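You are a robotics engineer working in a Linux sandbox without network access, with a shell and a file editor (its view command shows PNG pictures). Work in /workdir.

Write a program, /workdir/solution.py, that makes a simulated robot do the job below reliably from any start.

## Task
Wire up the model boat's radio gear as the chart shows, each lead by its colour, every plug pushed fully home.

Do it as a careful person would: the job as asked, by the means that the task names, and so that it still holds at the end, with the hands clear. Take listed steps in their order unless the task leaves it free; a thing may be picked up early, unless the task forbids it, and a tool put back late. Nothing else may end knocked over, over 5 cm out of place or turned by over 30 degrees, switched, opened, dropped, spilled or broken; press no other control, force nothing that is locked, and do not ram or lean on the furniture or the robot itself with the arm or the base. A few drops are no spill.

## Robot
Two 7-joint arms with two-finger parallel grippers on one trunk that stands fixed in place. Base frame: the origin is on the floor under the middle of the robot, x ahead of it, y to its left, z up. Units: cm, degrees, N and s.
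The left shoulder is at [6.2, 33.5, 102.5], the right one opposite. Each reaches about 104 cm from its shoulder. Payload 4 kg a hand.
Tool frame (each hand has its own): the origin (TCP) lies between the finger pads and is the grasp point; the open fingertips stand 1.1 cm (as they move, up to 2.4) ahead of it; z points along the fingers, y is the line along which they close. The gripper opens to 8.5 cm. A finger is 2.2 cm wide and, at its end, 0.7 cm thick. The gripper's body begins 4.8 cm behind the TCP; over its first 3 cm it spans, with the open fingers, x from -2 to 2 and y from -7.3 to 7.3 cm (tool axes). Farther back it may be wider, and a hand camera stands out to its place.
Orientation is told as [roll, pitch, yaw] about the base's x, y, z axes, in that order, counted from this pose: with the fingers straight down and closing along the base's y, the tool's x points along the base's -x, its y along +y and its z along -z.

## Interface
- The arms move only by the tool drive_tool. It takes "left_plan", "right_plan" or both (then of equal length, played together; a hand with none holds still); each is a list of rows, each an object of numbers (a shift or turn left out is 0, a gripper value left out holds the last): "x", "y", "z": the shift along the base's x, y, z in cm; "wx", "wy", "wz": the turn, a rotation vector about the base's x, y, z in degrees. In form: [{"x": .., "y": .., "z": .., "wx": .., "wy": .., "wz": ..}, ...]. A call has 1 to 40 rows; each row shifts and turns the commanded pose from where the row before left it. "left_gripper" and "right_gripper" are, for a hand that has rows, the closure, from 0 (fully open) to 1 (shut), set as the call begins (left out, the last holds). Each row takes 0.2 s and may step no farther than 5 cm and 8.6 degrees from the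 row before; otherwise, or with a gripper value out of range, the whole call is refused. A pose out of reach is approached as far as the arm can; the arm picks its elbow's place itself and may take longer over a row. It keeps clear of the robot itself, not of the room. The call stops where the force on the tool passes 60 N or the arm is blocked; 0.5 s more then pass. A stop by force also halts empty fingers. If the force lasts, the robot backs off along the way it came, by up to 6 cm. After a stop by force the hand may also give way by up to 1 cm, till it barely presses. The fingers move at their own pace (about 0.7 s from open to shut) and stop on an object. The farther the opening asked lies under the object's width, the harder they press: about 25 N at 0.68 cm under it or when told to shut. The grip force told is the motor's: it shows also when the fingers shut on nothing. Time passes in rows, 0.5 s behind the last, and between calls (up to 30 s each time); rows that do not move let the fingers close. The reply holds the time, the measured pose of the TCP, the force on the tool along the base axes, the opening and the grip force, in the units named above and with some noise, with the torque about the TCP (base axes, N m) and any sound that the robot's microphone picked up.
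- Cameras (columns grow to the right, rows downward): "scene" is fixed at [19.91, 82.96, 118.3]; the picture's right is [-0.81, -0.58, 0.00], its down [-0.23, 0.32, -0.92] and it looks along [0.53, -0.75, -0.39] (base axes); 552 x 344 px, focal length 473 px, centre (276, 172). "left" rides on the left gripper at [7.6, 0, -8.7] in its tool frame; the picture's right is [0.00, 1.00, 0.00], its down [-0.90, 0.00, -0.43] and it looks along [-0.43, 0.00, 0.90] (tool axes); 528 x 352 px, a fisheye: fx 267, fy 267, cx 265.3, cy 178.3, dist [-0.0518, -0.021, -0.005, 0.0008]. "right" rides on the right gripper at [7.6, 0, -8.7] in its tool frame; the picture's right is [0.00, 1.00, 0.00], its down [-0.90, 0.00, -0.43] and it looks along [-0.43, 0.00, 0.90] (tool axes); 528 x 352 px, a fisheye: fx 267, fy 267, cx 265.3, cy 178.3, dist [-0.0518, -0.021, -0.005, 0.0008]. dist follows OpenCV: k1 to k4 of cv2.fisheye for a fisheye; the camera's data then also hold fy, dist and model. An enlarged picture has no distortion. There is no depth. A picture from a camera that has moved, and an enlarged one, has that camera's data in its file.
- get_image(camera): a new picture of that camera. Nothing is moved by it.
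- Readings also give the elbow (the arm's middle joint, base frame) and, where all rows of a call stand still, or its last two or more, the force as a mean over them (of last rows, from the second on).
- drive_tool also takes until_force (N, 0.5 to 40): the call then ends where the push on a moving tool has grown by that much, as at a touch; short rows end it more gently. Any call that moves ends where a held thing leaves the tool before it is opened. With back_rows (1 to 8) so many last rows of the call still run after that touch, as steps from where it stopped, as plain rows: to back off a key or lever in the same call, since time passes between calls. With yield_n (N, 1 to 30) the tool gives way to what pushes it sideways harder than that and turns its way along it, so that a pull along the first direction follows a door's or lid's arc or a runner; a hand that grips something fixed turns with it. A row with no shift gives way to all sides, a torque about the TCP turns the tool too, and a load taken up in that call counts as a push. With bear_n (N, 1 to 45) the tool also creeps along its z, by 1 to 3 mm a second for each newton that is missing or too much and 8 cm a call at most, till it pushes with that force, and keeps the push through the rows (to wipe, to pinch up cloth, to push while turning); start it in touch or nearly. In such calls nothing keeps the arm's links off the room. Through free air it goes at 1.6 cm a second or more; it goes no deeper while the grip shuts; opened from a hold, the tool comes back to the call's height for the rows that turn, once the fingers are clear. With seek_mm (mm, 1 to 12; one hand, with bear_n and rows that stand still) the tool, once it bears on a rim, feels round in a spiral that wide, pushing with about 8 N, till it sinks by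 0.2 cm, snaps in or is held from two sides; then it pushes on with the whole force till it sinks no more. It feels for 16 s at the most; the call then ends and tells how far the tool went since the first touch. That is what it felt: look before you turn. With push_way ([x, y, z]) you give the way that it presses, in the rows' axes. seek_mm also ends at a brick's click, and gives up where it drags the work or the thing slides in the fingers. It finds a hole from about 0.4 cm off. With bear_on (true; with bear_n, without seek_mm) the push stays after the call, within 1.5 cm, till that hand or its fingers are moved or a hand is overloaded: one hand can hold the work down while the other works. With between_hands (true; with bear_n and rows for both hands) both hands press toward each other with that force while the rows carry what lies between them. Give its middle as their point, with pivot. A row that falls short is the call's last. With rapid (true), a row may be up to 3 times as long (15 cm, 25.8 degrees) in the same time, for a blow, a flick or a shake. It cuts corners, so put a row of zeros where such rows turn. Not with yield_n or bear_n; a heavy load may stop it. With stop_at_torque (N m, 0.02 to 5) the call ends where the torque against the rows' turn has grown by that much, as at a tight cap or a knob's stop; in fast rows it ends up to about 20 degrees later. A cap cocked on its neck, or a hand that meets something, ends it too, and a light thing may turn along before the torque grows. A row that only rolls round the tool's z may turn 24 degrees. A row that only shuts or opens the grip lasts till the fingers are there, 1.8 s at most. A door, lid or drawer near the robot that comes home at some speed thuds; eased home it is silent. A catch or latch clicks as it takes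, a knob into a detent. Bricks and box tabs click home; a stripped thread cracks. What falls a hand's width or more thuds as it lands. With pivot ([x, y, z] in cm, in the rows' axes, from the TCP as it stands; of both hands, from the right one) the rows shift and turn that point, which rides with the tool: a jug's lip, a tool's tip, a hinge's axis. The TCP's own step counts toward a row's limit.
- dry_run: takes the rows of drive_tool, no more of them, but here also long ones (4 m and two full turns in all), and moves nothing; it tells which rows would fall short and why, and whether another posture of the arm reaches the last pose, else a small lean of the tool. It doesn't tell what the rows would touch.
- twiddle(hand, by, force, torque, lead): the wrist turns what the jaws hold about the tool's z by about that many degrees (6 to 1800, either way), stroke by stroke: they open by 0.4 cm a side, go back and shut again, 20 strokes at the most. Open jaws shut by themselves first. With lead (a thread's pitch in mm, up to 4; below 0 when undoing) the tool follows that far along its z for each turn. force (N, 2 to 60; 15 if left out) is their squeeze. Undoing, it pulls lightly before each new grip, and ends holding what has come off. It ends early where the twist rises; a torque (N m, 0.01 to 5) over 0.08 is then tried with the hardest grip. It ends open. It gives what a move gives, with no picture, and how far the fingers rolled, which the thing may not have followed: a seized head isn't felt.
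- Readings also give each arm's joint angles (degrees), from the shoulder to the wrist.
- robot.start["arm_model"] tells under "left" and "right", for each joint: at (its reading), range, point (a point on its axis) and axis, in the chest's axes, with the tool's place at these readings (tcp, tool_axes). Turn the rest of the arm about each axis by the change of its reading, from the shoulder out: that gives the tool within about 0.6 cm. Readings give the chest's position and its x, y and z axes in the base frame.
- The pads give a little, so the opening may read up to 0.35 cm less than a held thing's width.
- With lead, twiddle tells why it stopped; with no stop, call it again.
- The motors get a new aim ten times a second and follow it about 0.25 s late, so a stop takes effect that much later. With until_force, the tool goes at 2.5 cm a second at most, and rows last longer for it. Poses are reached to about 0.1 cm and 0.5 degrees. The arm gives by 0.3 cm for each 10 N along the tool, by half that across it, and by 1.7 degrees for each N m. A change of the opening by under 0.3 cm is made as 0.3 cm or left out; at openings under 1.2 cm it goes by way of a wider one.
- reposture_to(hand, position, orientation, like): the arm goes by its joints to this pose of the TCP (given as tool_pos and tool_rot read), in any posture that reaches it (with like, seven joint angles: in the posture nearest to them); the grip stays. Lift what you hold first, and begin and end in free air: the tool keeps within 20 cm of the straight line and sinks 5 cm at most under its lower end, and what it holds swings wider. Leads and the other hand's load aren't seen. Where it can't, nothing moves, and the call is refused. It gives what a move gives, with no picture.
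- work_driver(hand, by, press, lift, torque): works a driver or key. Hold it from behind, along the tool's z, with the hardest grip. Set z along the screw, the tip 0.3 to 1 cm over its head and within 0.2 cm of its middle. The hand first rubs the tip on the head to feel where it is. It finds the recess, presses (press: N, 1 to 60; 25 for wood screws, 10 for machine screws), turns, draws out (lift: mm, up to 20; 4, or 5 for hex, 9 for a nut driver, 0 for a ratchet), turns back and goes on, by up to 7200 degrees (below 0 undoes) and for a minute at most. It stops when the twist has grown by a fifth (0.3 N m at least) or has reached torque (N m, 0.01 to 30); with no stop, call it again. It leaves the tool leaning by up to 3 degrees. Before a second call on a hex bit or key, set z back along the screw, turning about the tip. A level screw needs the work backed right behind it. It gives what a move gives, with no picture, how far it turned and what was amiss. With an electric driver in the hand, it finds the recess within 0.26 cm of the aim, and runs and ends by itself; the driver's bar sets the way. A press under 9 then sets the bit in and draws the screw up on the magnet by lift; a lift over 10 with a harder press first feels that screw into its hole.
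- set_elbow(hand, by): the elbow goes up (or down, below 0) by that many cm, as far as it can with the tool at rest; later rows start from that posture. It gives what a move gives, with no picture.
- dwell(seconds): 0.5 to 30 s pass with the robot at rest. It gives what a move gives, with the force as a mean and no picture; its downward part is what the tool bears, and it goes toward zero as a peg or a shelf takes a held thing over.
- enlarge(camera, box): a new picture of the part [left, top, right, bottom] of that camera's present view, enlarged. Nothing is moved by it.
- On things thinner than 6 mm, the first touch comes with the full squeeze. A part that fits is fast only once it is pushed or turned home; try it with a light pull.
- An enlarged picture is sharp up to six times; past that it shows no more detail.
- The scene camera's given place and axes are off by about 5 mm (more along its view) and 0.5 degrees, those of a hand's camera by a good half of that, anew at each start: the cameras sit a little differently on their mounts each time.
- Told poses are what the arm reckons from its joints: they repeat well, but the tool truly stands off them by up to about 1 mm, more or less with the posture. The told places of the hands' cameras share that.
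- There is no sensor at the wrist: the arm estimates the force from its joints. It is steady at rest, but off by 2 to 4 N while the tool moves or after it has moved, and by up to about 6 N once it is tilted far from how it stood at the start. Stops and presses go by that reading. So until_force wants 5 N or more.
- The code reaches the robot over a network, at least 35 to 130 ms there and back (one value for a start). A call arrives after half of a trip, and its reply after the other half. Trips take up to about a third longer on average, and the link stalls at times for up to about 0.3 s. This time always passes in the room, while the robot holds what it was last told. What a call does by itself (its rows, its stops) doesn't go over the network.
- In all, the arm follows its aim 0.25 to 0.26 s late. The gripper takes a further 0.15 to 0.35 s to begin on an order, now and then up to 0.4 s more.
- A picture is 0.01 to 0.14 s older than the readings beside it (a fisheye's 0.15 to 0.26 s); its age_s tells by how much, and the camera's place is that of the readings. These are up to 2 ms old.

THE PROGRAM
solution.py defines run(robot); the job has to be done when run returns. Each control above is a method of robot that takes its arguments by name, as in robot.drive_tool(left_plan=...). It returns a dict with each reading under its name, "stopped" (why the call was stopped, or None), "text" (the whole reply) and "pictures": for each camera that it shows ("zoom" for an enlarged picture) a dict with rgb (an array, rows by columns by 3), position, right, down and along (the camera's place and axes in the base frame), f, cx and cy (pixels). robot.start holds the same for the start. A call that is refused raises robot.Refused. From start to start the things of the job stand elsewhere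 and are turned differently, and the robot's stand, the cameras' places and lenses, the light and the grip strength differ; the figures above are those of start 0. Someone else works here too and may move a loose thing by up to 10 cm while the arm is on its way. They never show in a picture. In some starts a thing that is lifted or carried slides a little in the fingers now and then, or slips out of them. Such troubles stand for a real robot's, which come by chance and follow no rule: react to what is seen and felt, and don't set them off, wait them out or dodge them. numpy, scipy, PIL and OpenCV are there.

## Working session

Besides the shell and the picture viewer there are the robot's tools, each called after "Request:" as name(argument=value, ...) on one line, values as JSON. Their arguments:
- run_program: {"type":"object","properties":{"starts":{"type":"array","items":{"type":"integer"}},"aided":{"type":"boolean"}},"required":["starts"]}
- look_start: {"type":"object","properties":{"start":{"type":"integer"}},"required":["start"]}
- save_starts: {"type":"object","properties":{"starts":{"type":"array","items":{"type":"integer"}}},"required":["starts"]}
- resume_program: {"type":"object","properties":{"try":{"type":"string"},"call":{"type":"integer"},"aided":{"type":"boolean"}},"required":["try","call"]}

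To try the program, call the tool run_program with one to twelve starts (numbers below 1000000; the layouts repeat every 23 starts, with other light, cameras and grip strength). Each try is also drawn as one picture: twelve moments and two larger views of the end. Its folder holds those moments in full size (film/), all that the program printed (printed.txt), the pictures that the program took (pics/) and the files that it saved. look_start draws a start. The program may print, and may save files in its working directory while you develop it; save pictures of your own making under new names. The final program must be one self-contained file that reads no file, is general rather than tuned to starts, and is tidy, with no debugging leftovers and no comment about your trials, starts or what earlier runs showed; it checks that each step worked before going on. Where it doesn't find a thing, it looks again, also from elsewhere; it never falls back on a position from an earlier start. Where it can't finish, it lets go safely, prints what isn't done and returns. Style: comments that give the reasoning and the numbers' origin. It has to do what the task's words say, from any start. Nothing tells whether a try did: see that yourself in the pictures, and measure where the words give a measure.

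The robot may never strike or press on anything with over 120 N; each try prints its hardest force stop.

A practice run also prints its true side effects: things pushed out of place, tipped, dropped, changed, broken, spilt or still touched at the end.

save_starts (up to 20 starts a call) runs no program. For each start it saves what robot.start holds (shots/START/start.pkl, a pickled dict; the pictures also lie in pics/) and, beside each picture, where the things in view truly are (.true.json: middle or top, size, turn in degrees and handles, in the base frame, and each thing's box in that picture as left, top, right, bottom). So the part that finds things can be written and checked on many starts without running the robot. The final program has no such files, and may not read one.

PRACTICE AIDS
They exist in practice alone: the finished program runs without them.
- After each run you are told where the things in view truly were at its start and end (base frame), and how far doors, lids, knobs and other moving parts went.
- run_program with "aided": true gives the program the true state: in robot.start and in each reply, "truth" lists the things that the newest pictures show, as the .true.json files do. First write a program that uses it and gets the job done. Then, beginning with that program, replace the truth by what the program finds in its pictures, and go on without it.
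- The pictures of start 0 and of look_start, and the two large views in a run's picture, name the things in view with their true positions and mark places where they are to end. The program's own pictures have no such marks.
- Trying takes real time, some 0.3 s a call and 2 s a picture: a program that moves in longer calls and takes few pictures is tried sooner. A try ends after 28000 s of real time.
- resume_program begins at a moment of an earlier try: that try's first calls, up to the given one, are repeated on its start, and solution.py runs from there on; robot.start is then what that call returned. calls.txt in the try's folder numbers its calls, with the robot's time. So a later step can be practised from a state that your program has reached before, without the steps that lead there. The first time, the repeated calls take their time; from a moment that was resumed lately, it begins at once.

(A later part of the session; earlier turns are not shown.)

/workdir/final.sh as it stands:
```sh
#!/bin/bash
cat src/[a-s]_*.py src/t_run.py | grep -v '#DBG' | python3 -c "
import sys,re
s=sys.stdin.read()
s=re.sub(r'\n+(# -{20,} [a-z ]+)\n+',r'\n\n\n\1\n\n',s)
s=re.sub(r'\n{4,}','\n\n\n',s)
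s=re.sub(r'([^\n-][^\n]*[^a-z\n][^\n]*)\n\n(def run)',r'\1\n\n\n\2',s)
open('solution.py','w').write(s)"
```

```bash
cd /workdir && cat src/t_force.py; echo ------; cat src/t_res.py; echo -----; cat src/t_exp.py | head -60
```

```text
PATIENCE = 1000.0
_work = Job.work_on
_forced = set()
def work_on(self, colour, may_wait):
    full = [s for s in CHART[colour] if s in self.filled]
    if full and colour not in _forced:
        _forced.add(colour)
        for p in self.search(colour): list(self.ways_to_take(p))
        note("FORCED", colour, truth_of(colour))
        return self.lay_out(full[0], [])
    return _work(self, colour, may_wait)
Job.work_on = work_on


def run(robot):
    job = Job(robot)
    job.attempt(job.wire)
    if job.planner is not None:
        job.attempt(job.park, HANDS)
    for colour in CHART:
        for socket in job.missing(colour):
            print(f"not done: the {colour} lead is not plugged into {socket}")
    print(len(job.filled), round(_time.time() - _T0))  #DBG
------


def run(robot):
    start = dict(robot.start)
    start["pictures"] = {h: robot.get_image(camera=h)["pictures"][h] for h in HANDS}
    start.setdefault("arm_model", {'left': {'at': [-44.63, 39.28, -93.5, 85.1, 39.47, 95.95, 134.99], 'range': [[-175.0, 175.0], [-126.0, 126.0], [-175.0, 175.0], [2.0, 145.0], [-175.0, 175.0], [-117.0, 117.0], [-175.0, 175.0]], 'point': [[6.0, 33.0, -12.84], [5.62, 33.38, 0.0], [14.65, 43.19, 16.28], [23.76, 52.23, 32.97], [38.04, 37.27, 35.55], [45.49, 29.81, 36.66], [45.49, 29.79, 19.92]], 'axis': [[0.0, 0.0, -1.0], [-0.7025, 0.7117, 0.0], [0.4506, 0.4448, 0.774], [0.5927, 0.4993, -0.632], [0.7036, -0.7028, 0.1046], [0.7067, 0.7075, 0.0003], [0.0009, -0.0005, -1.0]], 'slides': [False, False, False, False, False, False, False], 'tcp': [45.5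, 29.78, 5.71], 'tool_axes': [[-1.0, -0.0009, -0.0009], [-0.0009, 1.0, -0.0005], [0.0009, -0.0005, -1.0]]}, 'right': {'at': [4.53, 18.56, -32.39, 79.29, 9.92, 84.83, 143.42], 'range': [[-175.0, 175.0], [-126.0, 126.0], [-175.0, 175.0], [2.0, 145.0], [-175.0, 175.0], [-117.0, 117.0], [-175.0, 175.0]], 'point': [[6.0, -33.0, -12.84], [6.04, -33.54, 0.0], [12.77, -33.64, 19.94], [19.08, -32.6, 40.0], [35.42, -19.76, 38.27], [43.9, -13.48, 37.34], [43.93, -13.46, 20.6]], 'axis': [[0.0, 0.0, 1.0], [-0.079, 0.9969, 0.0], [-0.3173, -0.0251, -0.948], [-0.5729, 0.8017, 0.1705], [-0.8015, -0.5915, 0.0879], [-0.5939, 0.8046, -0.0011], [-0.0024, -0.0004, 1.0]], 'slides': [False, False, False, False, False, False, False], 'tcp': [43.97, -13.46, 6.39], 'tool_axes': [[-1.0, 0.0026, -0.0024], [0.0026, 1.0, 0.0004], [0.0024, 0.0004, -1.0]]}})
    robot.start = start
    job = Job(robot)
    arms = job.arms
    job.board = board = Board([60.872079394828916, 0.8652164947987665, 74.01116816697545, -0.1586857292420312])
    arms.mounts = {h: np.array(m) for h, m in {'left': [-0.22231383912873812, -0.3111503443559668, -0.3845480650238854, -0.16845364054870046, -0.01752436779417707, 0.38205684563034], 'right': [-0.08335736271496358, 0.19941711066696524, 0.02331867634071014, 0.210815985388222, -0.14783684583421705, 0.06711184722184761]}.items()}
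    arms.gains = {h: np.array(m, np.float32) for h, m in {'left': [0.974910318851471, 0.9962335228919983, 1.0308284759521484], 'right': [0.9860464930534363, 0.9921383261680603, 1.0229885578155518]}.items()}
    job.planner = Planner(arms, board, job.filled)
    global SEAT_CLEAR
    job.filled |= set(SOCKETS)
    job.hand = "right"
    SEAT_CLEAR = 9
    job.seats()
    SEAT_CLEAR = 0.38
    for s in ("CONTROLLER MOTOR", "FUSE IN", "BATTERY OUT", "CONTROLLER POWER", "MOTOR IN", "RECEIVER RUDDER", "MAST LIGHT IN"):
        note("snap?", job.attempt(job.press, s))
    # unlatch one just barely
    for s in ("RECEIVER LIGHT", "FUSE OUT"):
        job.take_standing(s)
        for k in range(12):
            arms.step(job.hand, [0.1 * UP])
            if "pop" in arms.heard: break
        note("popped", k, arms.heard)
        arms.step(job.hand, [-0.1 * UP])
        job.let_go(); job.rise()
        arms.heard.clear()
    arms.heard.add("pop")
    note("inspect", job.attempt(job.inspect))
    note("inspect", job.attempt(job.inspect))
    job.park(HANDS)
-----

def run(robot):
    start = dict(robot.start)
    start["pictures"] = {h: robot.get_image(camera=h)["pictures"][h] for h in HANDS}
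    start.setdefault("arm_model", {'left': {'at': [-44.63, 39.28, -93.5, 85.1, 39.47, 95.95, 134.99], 'range': [[-175.0, 175.0], [-126.0, 126.0], [-175.0, 175.0], [2.0, 145.0], [-175.0, 175.0], [-117.0, 117.0], [-175.0, 175.0]], 'point': [[6.0, 33.0, -12.84], [5.62, 33.38, 0.0], [14.65, 43.19, 16.28], [23.76, 52.23, 32.97], [38.04, 37.27, 35.55], [45.49, 29.81, 36.66], [45.49, 29.79, 19.92]], 'axis': [[0.0, 0.0, -1.0], [-0.7025, 0.7117, 0.0], [0.4506, 0.4448, 0.774], [0.5927, 0.4993, -0.632], [0.7036, -0.7028, 0.1046], [0.7067, 0.7075, 0.0003], [0.0009, -0.0005, -1.0]], 'slides': [False, False, False, False, False, False, False], 'tcp': [45.5, 29.78, 5.71], 'tool_axes': [[-1.0, -0.0009, -0.0009], [-0.0009, 1.0, -0.0005], [0.0009, -0.0005, -1.0]]}, 'right': {'at': [4.53, 18.56, -32.39, 79.29, 9.92, 84.83, 143.42], 'range': [[-175.0, 175.0], [-126.0, 126.0], [-175.0, 175.0], [2.0, 145.0], [-175.0, 175.0], [-117.0, 117.0], [-175.0, 175.0]], 'point': [[6.0, -33.0, -12.84], [6.04, -33.54, 0.0], [12.77, -33.64, 19.94], [19.08, -32.6, 40.0], [35.42, -19.76, 38.27], [43.9, -13.48, 37.34], [43.93, -13.46, 20.6]], 'axis': [[0.0, 0.0, 1.0], [-0.079, 0.9969, 0.0], [-0.3173, -0.0251, -0.948], [-0.5729, 0.8017, 0.1705], [-0.8015, -0.5915, 0.0879], [-0.5939, 0.8046, -0.0011], [-0.0024, -0.0004, 1.0]], 'slides': [False, False, False, False, False, False, False], 'tcp': [43.97, -13.46, 6.39], 'tool_axes': [[-1.0, 0.0026, -0.0024], [0.0026, 1.0, 0.0004], [0.0024, 0.0004, -1.0]]}})
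    robot.start = start
    job = Job(robot)
    arms = job.arms
    job.board = board = Board([60.75436338908498, 0.9324009266801682, 73.99065131027305, -0.020685018634639507])
    arms.mounts = {h: np.array(m) for h, m in {'left': [0.02278204613551743, -0.10731556551306021, 0.06785933774710515, -0.2792857616087693, -0.24260188991375622, 0.0531684272019617], 'right': [0.00468854393957172, -0.013449322756897667, 0.18362010428552, 0.036620048352069424, 0.24305581569369689, 0.023560982776403727]}.items()}
    job.filled |= set(SOCKETS)
    job.planner = Planner(arms, board, job.filled)
    for hand in HANDS:
        job.bring_out(hand)
        first = True
        for socket in sorted(SOCKETS, key=lambda s: -SIDE[hand] * SOCKETS[s][0])[:7]:
            top = board.socket(socket)
            yaw = 0.6 * arms.outward(hand, top)
            pose = looking_at(top, 20.0, yaw, 78.0)
            if first:
                hold = job.planner.hold(job.behind(socket), BEST_TILT)
                job.swing(hold, board.to_base([6.0, SOCKETS[socket][0], CARRY_HEIGHT + 8]), raised(pose, 6.0), False)
            first = False
            arms.move({hand: [pose]})
            v = arms.picture_of(hand, top + UP, 3.5)
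            keep("seat", dict(hand=hand, socket=socket))
        job.rise()
```

```bash
cd /workdir && ./final.sh && python3 lint.py; wc -l solution.py; awk 'length>110' solution.py | wc -l; grep -n "dbg\|DEBUG\|open(" solution.py | head
```

```text
unused global _
unused global run
1921 lines; over 130: 4 over 140: 0 132
1920 solution.py
154
```

```bash
cd /workdir && sed -n 1,420p solution.py
```

```text
"""Wire the model boat's radio gear: six leads, twelve plugs, twelve upright sockets.

The plugs lie flat and the sockets face up.  A hand therefore takes a plug from
above, with its camera on the cord's side, and swings forward by a right angle: the
pin then points down and the camera sees pin and socket between the fingers.

For each plug: find it in three views, grasp it, turn it in the pads against a module's
back if the arm could not take it at a good tilt, touch the pin down beside the socket to
measure both in one picture, and push till it snaps.  At the end every plug is looked at.

Units: cm, degrees, N.  Places are in the base frame unless said otherwise.  Choices are
made by costs, weighed by judgement: 5 is about one extra step, 30 a likely failure.
"""
from collections import Counter, namedtuple
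from contextlib import contextmanager, suppress
from itertools import product

import cv2
import numpy as np
from scipy.optimize import least_squares
from scipy.spatial import cKDTree
from scipy.spatial.transform import Rotation


# ---------------------------------------------------------------- the gear

# The wiring chart, row by row.
CHART = {
    "red": ("BATTERY OUT", "FUSE IN"),
    "orange": ("FUSE OUT", "CONTROLLER POWER"),
    "blue": ("CONTROLLER MOTOR", "MOTOR IN"),
    "yellow": ("RECEIVER SPEED", "CONTROLLER SIGNAL"),
    "green": ("RECEIVER RUDDER", "SERVO IN"),
    "white": ("RECEIVER LIGHT", "MAST LIGHT IN"),
}
POWER_LEADS = ("red", "orange", "blue")  # thick, short pins; the others have thin, long ones

# Hues of the coloured leads, from and to, in degrees.  The board's wood (40) lies between orange and yellow.
HUES = {"red": (-8, 10), "orange": (17, 33), "yellow": (44, 72), "green": (112, 144), "blue": (205, 237)}
# How a camera shows the lit table: as a rule; when the leads on it begin to burn out; when a white one is lost against it.
USUAL_TABLE, BRIGHT_TABLE, BURNT_TABLE = np.full(3, 150.0), 195.0, 240.0
# A plug, measured in close pictures: a barrel, with a strain relief behind it and a pin before it.
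BARREL_RADIUS, BARREL_HALF, RELIEF_END = 0.65, 1.3, 2.3
PIN_LENGTH = {True: 1.0, False: 1.4}  # power, signal
# Where the pin's taper begins and ends: distance from the barrel's middle, radius.
PIN_RIMS = {True: ((2.14, 0.27), (2.27, 0.2)), False: ((2.57, 0.16), (2.77, 0.05))}
# Share of a plug's outline that has to show: where one is expected, with a cord on it, by itself.
PLUG_SEEN, PLUG_LIKELY, PLUG_SURE = 0.3, 0.42, 0.75
CROSSED = 0.2  # with more than this share of cord under the fingertips, it may be caught with the plug
SLACK_REACH = 20.0  # this far from its plugged-in mate a plug is neither pulled nor pushed by the stiff cord
# Plugging in one end swings the other sideways and rolls it toward the board.  Unless it lies this far behind
# the sockets and this far from that socket, it ends against the board's edge, where no finger fits.
CLEAR_BEHIND, CLEAR_REACH = 14.3, 17.8
HANG_HEIGHT, HANG_OUT = 32.0, 6.0  # held this high by one plug, a lead hangs free; its other plug this far out
LOOP_REACH, LOOP_HEIGHT = 11.0, 14.0  # a wired lead's loop hangs out this far at most, and can be drawn up this high
# The force reading is off by up to 4 N in motion: a touch has to be more, a bump in free air much more.
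TOUCH, BUMP = 7.0, 14.0
PUSH = 21.0  # a plug snaps home at less; the barrel slides in a weak grip at about 29 N
# How deep a pin goes under the push, by the arm's readings, which are good to 0.06: not past its taper, and home.
ON_RIM, HOME_DEPTH = 0.22, {True: 1.05, False: 1.5}
HOLD_SEEN, HOLD_CLEAR = 0.38, 0.5  # scores of a plug in the fingers: the least, and one with no cord across its pin
SEAT_SEEN, SEAT_CLEAR = 0.3, 0.38  # the same for a plug in its socket, whose pin does not show
PROUD = 0.13  # a plug that seems to stand this much too high is not home; the measure is good to about 0.09

# Before giving up: rounds over all leads, attempts at a lead in each, seconds in all.
LAPS, ATTEMPTS, PATIENCE = 8, 8, 6000.0

# The board's own frame has its origin on the table under MOTOR IN, y along the row of
# sockets toward the battery and x toward the back.  Its measures are triangulated from
# close pictures.  Sockets: y, height of the rim.
SOCKETS = {
    "BATTERY OUT": (34.35, 4.3), "FUSE IN": (26.9, 3.9), "FUSE OUT": (22.5, 3.9),
    "CONTROLLER POWER": (16.2, 3.9), "CONTROLLER MOTOR": (11.8, 3.9),
    "CONTROLLER SIGNAL": (7.4, 3.9), "MOTOR IN": (0.0, 4.3), "RECEIVER SPEED": (-7.5, 3.65),
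    "RECEIVER RUDDER": (-11.9, 3.65), "RECEIVER LIGHT": (-16.3, 3.65),
    "SERVO IN": (-23.6, 4.25), "MAST LIGHT IN": (-32.1, 3.9),
}
LEAD_OF = {socket: colour for colour, pair in CHART.items() for socket in pair}
HOLE_RADIUS = {s: 0.325 if LEAD_OF[s] in POWER_LEADS else 0.235 for s in SOCKETS}  # to the bright ring
# Modules: middle y, half width, height, hue (None for the black and the grey one).
MODULES = [(34.35, 3.2, 4.2, 221), (24.7, 4.3, 3.8, 2), (11.8, 6.5, 3.8, None), (0.0, 3.2, 4.2, None),
           (-11.9, 6.5, 3.55, 150), (-23.6, 3.2, 4.15, 275), (-32.1, 3.2, 3.8, 22)]
MODULE_X, BOARD_BACK = (-2.8, 4.2), 7.8
# All that stands on the table here, as boxes: x from, to, y from, to, height.
FIXTURES = [(*MODULE_X, y - half, y + half, top) for y, half, top, _ in MODULES] + [
    (-3.3, BOARD_BACK, -36.6, 38.8, 1.1),  # the board itself
    (3.6, 8.4, -1.8, 1.8, 5.0),       # motor and propeller
    (4.2, 5.0, -17.7, -16.9, 10.0),   # aerial
    (3.6, 7.6, -24.4, -22.8, 5.4),    # rudder
    (4.5, 6.1, -32.9, -31.3, 8.6)]    # mast lamp
CHART_FOOT, CHART_HALF, CHART_SLOPE = 29.3, 22.0, 1.73  # it leans back by 30 degrees
RING_HEIGHT = 0.1  # of a socket over its module


# ---------------------------------------------------------------- the hand

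HANDS = ("left", "right")
SIDE = {"left": 1, "right": -1}
UP = np.array([0.0, 0.0, 1.0])
CAMERA_AT = np.array([7.63, 0.0, -8.67])  # tool frame, from the pictures' data
# Lines of sight: to the middle of the picture's part above the fingers, and between their open tips.
ABOVE_FINGERS, BETWEEN_FINGERS = np.array([-0.22, 0.0, 0.975]), np.array([-0.64, 0.0, 0.768])
# Parts of a hand's picture: all above the fingers, a plug just ahead of them, a plug in them.
WIDE_BOX, CLOSE_BOX, HAND_BOX = [145, 0, 385, 240], [185, 110, 345, 270], [205, 175, 325, 295]
FINGERTIP, PAD_HALF = 2.4, 1.1  # the nearly shut fingers' end ahead of the TCP, and half their width
WRIST_TO_TCP = 31.0  # from the arm model
ARM_LENGTH = 72.8    # shoulder to wrist is 73.5 when stretched; keep a little bend
ARM_FOLDED = 25.2    # shoulder to wrist with the elbow at its end
YAW_RANGE = 168.0    # about the arm's bearing; the last joint ends at 175
WIDEST_REACH = 55.0  # across from its shoulder, at which a hand can still come square at a socket
APPROACH_GAP = 2.5
DEEPEST = 0.8        # the fingertips go no farther than this past a plug's axis
CARRY_HEIGHT = 13.3  # over the table: the pin clears the aerial
GIVE = 0.047         # cm for each N by which the arm gives at the fingertips
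# Tilts of the fingers toward the pin.  Under 6 degrees the hand would meet the table's edge when it is at
# a socket; over 33 the barrel hides the hole from the camera.  Most plugs lie too far off for such a
# tilt.  Down to -16 the pads still cover the barrel, which can then be swivelled in them.
LEAST_TILT, GOOD_TILT, BEST_TILT, MOST_TILT = -16.0, 6.0, 15.0, 33.0
# What it costs to take a plug at each tilt: nothing, a swivel, or laying it down nearer and starting over.
TILT_COST = {14: 0, 10: 0.5, 18: 1, 22: 3, 4: 5, 0: 5, -4: 5.5, -8: 6, -12: 7, -15: 8,
             -20: 18, -24: 19, -28: 20, -32: 22, 28: 9}
UPRIGHT = 88.5       # a plug's pitch over its socket: a push tips the hand by the rest


def unit(v):
    return v / np.linalg.norm(v, axis=-1, keepdims=True)


def wrap(angle):
    return (angle + 180.0) % 360.0 - 180.0


def heading(angle):
    """Level unit vector(s) at this angle from the x axis."""
    a = np.radians(angle)
    return np.stack([np.cos(a), np.sin(a), np.zeros_like(a)], -1)


def bearing(v):
    return np.degrees(np.arctan2(v[..., 1], v[..., 0]))


def ramp(x, low, high):
    return np.clip((x - low) / (high - low), 0.0, 1.0)


def lattice(*axes):
    """All combinations of these values, one to a row."""
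    return np.stack(np.meshgrid(*axes), -1).reshape(-1, len(axes))


def tool_axes(yaw, lean):
    """Tool axes (columns) with the jaws closing level.

    At lean 0 the fingers point down and the camera stands out toward `yaw`;
    at lean 90 the fingers point toward `yaw` and the camera is on top.
    """
    ahead, a = heading(yaw), np.radians(lean)
    x = np.cos(a) * ahead + np.sin(a) * UP
    z = np.sin(a) * ahead - np.cos(a) * UP
    return np.stack([x, np.cross(z, x), z], 1)


def closure(gap):
    """Gripper value for an opening: it reads 8.5 at 0, 0.77 at 0.9, and is linear between."""
    return float(np.interp(gap, [0.0, 0.77, 1.68, 4.27, 8.5], [1.0, 0.9, 0.8, 0.5, 0.0]))


class Setback(Exception):
    """A step did not work out; the job goes on from a fresh look."""


# ---------------------------------------------------------------- pictures

class View:
    """A picture and its camera.  `mount` corrects the told place: shift and turn in camera axes."""

    def __init__(self, picture, mount=np.zeros(6)):
        self.rgb = np.asarray(picture["rgb"])
        self.told_at = np.array(picture["position"], float)
        axes = np.array([picture["right"], picture["down"], picture["along"]], float).T
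        self.told_axes = Rotation.from_matrix(axes).as_matrix()
        self.focal = np.array([picture["f"], picture.get("fy", picture["f"])], float)
        self.middle = np.array([picture["cx"], picture["cy"]], float)
        self.fisheye = np.array(picture["dist"]) if picture.get("model") == "fisheye" else None
        self.maps, self.table = {}, USUAL_TABLE
        self.set_mount(mount)

    def set_mount(self, mount):
        self.at = self.told_at + self.told_axes @ mount[:3]
        self.axes = self.told_axes @ Rotation.from_rotvec(mount[3:], degrees=True).as_matrix()

    def project(self, points):
        q = (np.asarray(points, float) - self.at) @ self.axes
        if self.fisheye is None:
            return q[..., :2] / np.maximum(q[..., 2:], 1e-3) * self.focal + self.middle
        off = np.maximum(np.linalg.norm(q[..., :2], axis=-1, keepdims=True), 1e-9)
        angle = np.minimum(np.arctan2(off, q[..., 2:]), 1.4)
        bent = angle * np.polyval(np.r_[self.fisheye[::-1], 1.0], angle ** 2)
        return q[..., :2] / off * bent * self.focal + self.middle

    def sees(self, points, margin=3):
        pixel = self.project(points)
        return ((pixel > margin) & (pixel < np.array(self.rgb.shape[1::-1]) - margin)).all(-1)

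    def sample(self, image, points):
        """Values of `image` at a 2-D array of points in space (pixel centres lie at +0.5)."""
        pixel = (self.project(points) - 0.5).astype(np.float32)
        return cv2.remap(image, pixel, None, cv2.INTER_LINEAR, borderMode=cv2.BORDER_REPLICATE)

    def slide(self, point, height):
        """Move a point along its line of sight to this height."""
        way = point - self.at
        return self.at + way * (height - self.at[2]) / way[..., 2:]


def level_grid(middle, half, step):
    """Square grid of points round `middle`: first index along x, second along y."""
    d = np.arange(-round(half / step), round(half / step) + 1) * step
    return middle + np.stack(np.broadcast_arrays(d[:, None], d[None, :], 0.0), -1)


def find_hole(view, near, radius, within, blur=0.0):
    """Middle of the socket nearest to the look of one, on the level of `near`; None if unsure.

    A socket is a dark disc in a thin bright ring.  That step from dark to bright survives
    shadow, the black module and most glare, so it is all that is asked for.
    A soft picture makes the disc look smaller; `blur` is allowed for that.
    """
    step = 0.02
    if not view.sees(near, 12):
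        return None
    grid = level_grid(near, within + 0.5, step)
    grey = np.log(view.rgb.astype(np.float32).mean(2) + 12.0)
    patch = cv2.GaussianBlur(view.sample(grey, grid), (0, 0), 1.0)
    rays = heading(np.arange(0.0, 360.0, 11.25))[:, :2]
    n, edge = len(patch), int(0.5 / step)

    def shifted(offset):
        i, j = np.rint(offset / step).astype(int) + edge
        return patch[i:i + n - 2 * edge, j:j + n - 2 * edge]

    rise = np.stack([shifted(r * (radius + 0.025)) - shifted(r * (radius - 0.07)) for r in rays])
    score = np.minimum(rise, 0.25).mean(0) + np.minimum(np.percentile(rise, 25, axis=0), 0.25)
    middle = np.array(np.unravel_index(score.argmax(), score.shape), float) + edge
    # Fit a circle to the steepest rise on each ray, twice, leaving out hidden parts.
    along = np.arange(radius - 0.14 - blur / 2, radius + 0.1, 0.005) / step
    for _ in range(2):
        at = (middle + rays[:, None] * along[None, :, None]).astype(np.float32)
        slope = np.diff(cv2.remap(patch, at[..., 1], at[..., 0], cv2.INTER_CUBIC), axis=1)
        slope = cv2.GaussianBlur(slope, (9, 1), 2.0)
        found = (along[slope.argmax(1)] + along[1:][slope.argmax(1)]) / 2
        design, good = np.c_[rays, np.ones(len(rays))], slope.max(1) > 0.003
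        for limit in (0.06, 0.035, 0.025):
            if good.sum() < 20:
                return None
            fit = np.linalg.lstsq(design[good], found[good], rcond=None)[0]
            good = (np.abs(design @ fit - found) < limit / step) & (slope.max(1) > 0.003)
        middle += fit[:2]
    if good.sum() < 22 or not -0.075 - blur < fit[2] * step - radius < 0.035:
        return None
    return grid[0, 0] + np.r_[middle * step, 0.0]


class Board:
    """Where the board stands: its origin and its turn about the vertical."""

    def __init__(self, pose):
        self.pose = np.array(pose, float)
        self.origin, self.yaw, self.table = self.pose[:3], self.pose[3], self.pose[2]
        self.axes = Rotation.from_euler("z", self.yaw, degrees=True).as_matrix()

    def to_base(self, points):
        return np.asarray(points, float) @ self.axes.T + self.origin

    def to_board(self, points):
        return (points - self.origin) @ self.axes

    def socket(self, name):
        return self.to_base([0.0, *SOCKETS[name]])

    def open_to_plugs(self, points):
        """Is this on the table, within a lead's length of the board and short of the chart?"""
        x, y, _ = np.moveaxis(self.to_board(points), -1, 0)
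        return (x > -11) & (x < np.where(np.abs(y) < CHART_HALF, CHART_FOOT, 33)) & (np.abs(y) < 60)

    def floor(self, point):
        """The height of what is under a point."""
        x, y, z = self.to_board(point)
        return self.table + max([0.0] + [top for x0, x1, y0, y1, top in FIXTURES if x0 < x < x1 and y0 < y < y1 and top < z])

    def off_chart(self, points):
        x, y, z = np.moveaxis(self.to_board(points), -1, 0)
        return np.maximum((z - CHART_SLOPE * (x - CHART_FOOT)) / np.hypot(1.0, CHART_SLOPE), np.abs(y) - CHART_HALF)

    def clearance(self, points, boxes=()):
        """How far points are from the fixtures, the chart and any further boxes (not the table)."""
        x, y, z = np.moveaxis(self.to_board(points), -1, 0)
        gaps = [self.off_chart(points)]
        for x0, x1, y0, y1, top in [*FIXTURES, *boxes]:
            out = np.stack([np.maximum(x0 - x, x - x1), np.maximum(y0 - y, y - y1), z - top])
            gaps.append(np.linalg.norm(np.maximum(out, 0), axis=0) + np.minimum(out.max(0), 0))
        return np.min(gaps, axis=0)


def find_board(views, near=None):
    """Rough pose of the board from the five coloured module tops, near an earlier one if that is given; None if not seen."""
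    tops = [(x, y + f * half, top, hue) for y, half, top, hue in MODULES if hue is not None
            for x in np.linspace(MODULE_X[0] + 0.4, MODULE_X[1] - 0.4, 4) for f in np.linspace(-0.9, 0.9, 4)]
    tops = np.array(tops)
    colours = [cv2.cvtColor(v.rgb.astype(np.float32) / 255, cv2.COLOR_RGB2HSV) for v in views]

    def share_seen(poses):
        points = (poses[:, None, :3] + heading(poses[:, 3])[:, None] * tops[:, :1]
                  + heading(poses[:, 3] + 90)[:, None] * tops[:, 1:2] + UP * tops[:, 2:3])
        hits = []
        for view, hsv in zip(views, colours):
            pixel = (view.project(points) - 0.5).astype(np.float32)
            h, s, v = cv2.split(cv2.remap(hsv, pixel, None, cv2.INTER_NEAREST))
            hits.append((np.abs(wrap(h - tops[:, 3])) < 14) & (s > 0.5) & (v > 0.15))
        return np.mean(hits, (0, 2))

    if near is None:  # anywhere before the robot, at the height of a table, about square to the robot
        poses = lattice(np.arange(48, 76, 2.0), np.arange(-26, 27, 2.0), np.arange(68, 81, 3.0), np.arange(-12, 13, 4.0))
    else:
        poses = near.pose[None]
    for size in (1.0, 0.4, 0.2):
        best = poses[share_seen(poses).argmax()]
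        d = np.arange(-3, 4) * size
        poses = best + lattice(d, d, d, d)
    share = share_seen(poses)
    return Board(poses[share > 0.97 * share.max()].mean(0)) if share.max() > 0.3 or near else None


def calibrate(shots, board):
    """Fit the board's pose and both cameras' mounts to the sockets seen in (hand, view) pairs.

    The mounts are told to about 3 mm and 0.3 degrees only, which is more than a hole's radius.
    Returns the board and the mounts.  A fit that has taken the labels' round letters for holes finds a third
    as many as there are sockets in view, a true one three quarters or more; so each camera has to show half.
    """
    guess = np.r_[board.pose, np.zeros(12)]
    prior = np.r_[np.full(4, 2.0), np.tile([0.4, 0.4, 0.4, 0.4, 0.4, 0.4], 2)]

    def apply(x):
        for hand, view in shots:
            view.set_mount(x[4 + 6 * HANDS.index(hand):][:6])
        return Board(x[:4])

    def misses(x, seen):
        """How far each line of sight passes from its socket, in the picture's two directions."""
        placed = apply(x)
        return np.array([(v.project(placed.socket(name)) - pixel) / v.focal * depth
                         for _, v, name, pixel, depth in seen])

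    x, seen = guess, []
    for within in (1.0, 0.5, 0.3):
        board, seen = apply(x), []
        for hand, view in shots:
            for name in SOCKETS:
                hole = find_hole(view, board.socket(name), HOLE_RADIUS[name], within, blur=0.05)
                if hole is not None:
                    seen.append((hand, view, name, view.project(hole), np.linalg.norm(hole - view.at)))
        if len(seen) < 8:
            raise Setback("the sockets do not show")
        # Told poses are good to about 1 mm, so that is the scale of an honest miss.
        x = least_squares(lambda x: np.r_[misses(x, seen).ravel() / 0.1, (x - guess) / prior], x, loss="soft_l1").x
    good = np.linalg.norm(misses(x, seen), axis=1) < 0.25
    board, found = apply(x), Counter(s[0] for s, ok in zip(seen, good) if ok)
    in_view = Counter(hand for hand, view in shots for name in SOCKETS if view.sees(board.socket(name), 12))
    if any(found[hand] < max(8, in_view[hand] / 2) for hand in HANDS):
        raise Setback("the sockets do not show well enough")
    return board, dict(zip(HANDS, x[4:].reshape(2, 6)))


# ---------------------------------------------------------------- finding plugs

class Plug:
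    """A plug: the middle of its barrel, the bearing of its tail and how far the tail is raised."""

    def __init__(self, colour, pose, score=1.0):
        self.colour, self.score = colour, score
        self.pose = np.array(pose, float)
        self.at, self.yaw, self.pitch = self.pose[:3], self.pose[3], self.pose[4]
        self.pin = pin_way(self.pose)


def pin_way(poses):
    pitch = np.radians(poses[..., 4:])
    return -np.cos(pitch) * heading(poses[..., 3]) - np.sin(pitch) * UP


def colour_map(view, colour):
    """A picture that is about 1 higher on a lead of this colour than beside it."""
    if colour not in view.maps:
        raw, overexposed = cv2.GaussianBlur(view.rgb.astype(np.float32), (0, 0), 0.7), view.table.mean() > BRIGHT_TABLE
        rgb = raw * np.clip(view.table.mean() / view.table, 0.85, 1.18).astype(np.float32)  # makes the table grey
        if colour == "white":  # white is told by being brighter than what is next to it, in light or shade
            burnt = overexposed * ramp(raw.min(2), 238, 252)  # brighter still than the picture can show
            view.maps[colour] = (np.log(rgb.min(2) + 10.0) / 0.3 + 0.7 * burnt).astype(np.float32)
        else:
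            hue, saturation, value = cv2.split(cv2.cvtColor(rgb, cv2.COLOR_RGB2HSV))
            hue -= 5 * ramp(view.rgb[..., 0], 245, 254)  # where red is overexposed, green gains on it
            if overexposed:
                hue, saturation = restored(hue, saturation, ramp(raw.max(2), 220, 245), view.focal[0] / 35)
            view.maps[colour] = hue_share(hue, *HUES[colour]) * ramp(saturation, 0.25, 0.6) * ramp(value, 10, 25)
    return view.maps[colour]


def hue_share(hue, low, high):
    """1 between these hues, and falling off within half the gap between red and orange."""
    return (1 - ramp(np.abs(wrap(hue - (low + high) / 2)) - (high - low) / 2, 0, 3.7)).astype(np.float32)


def restored(hue, saturation, burnt, reach):
    """Hue and saturation as they would be if the brightest channel were not burnt out.

    Burning makes all colours pale, blue turn cyan and orange turn yellow.  But the shaded flanks of an
    orange lead, a tenth of it or more within `reach` pixels, keep to the near side of the wood's hue.
    """
```

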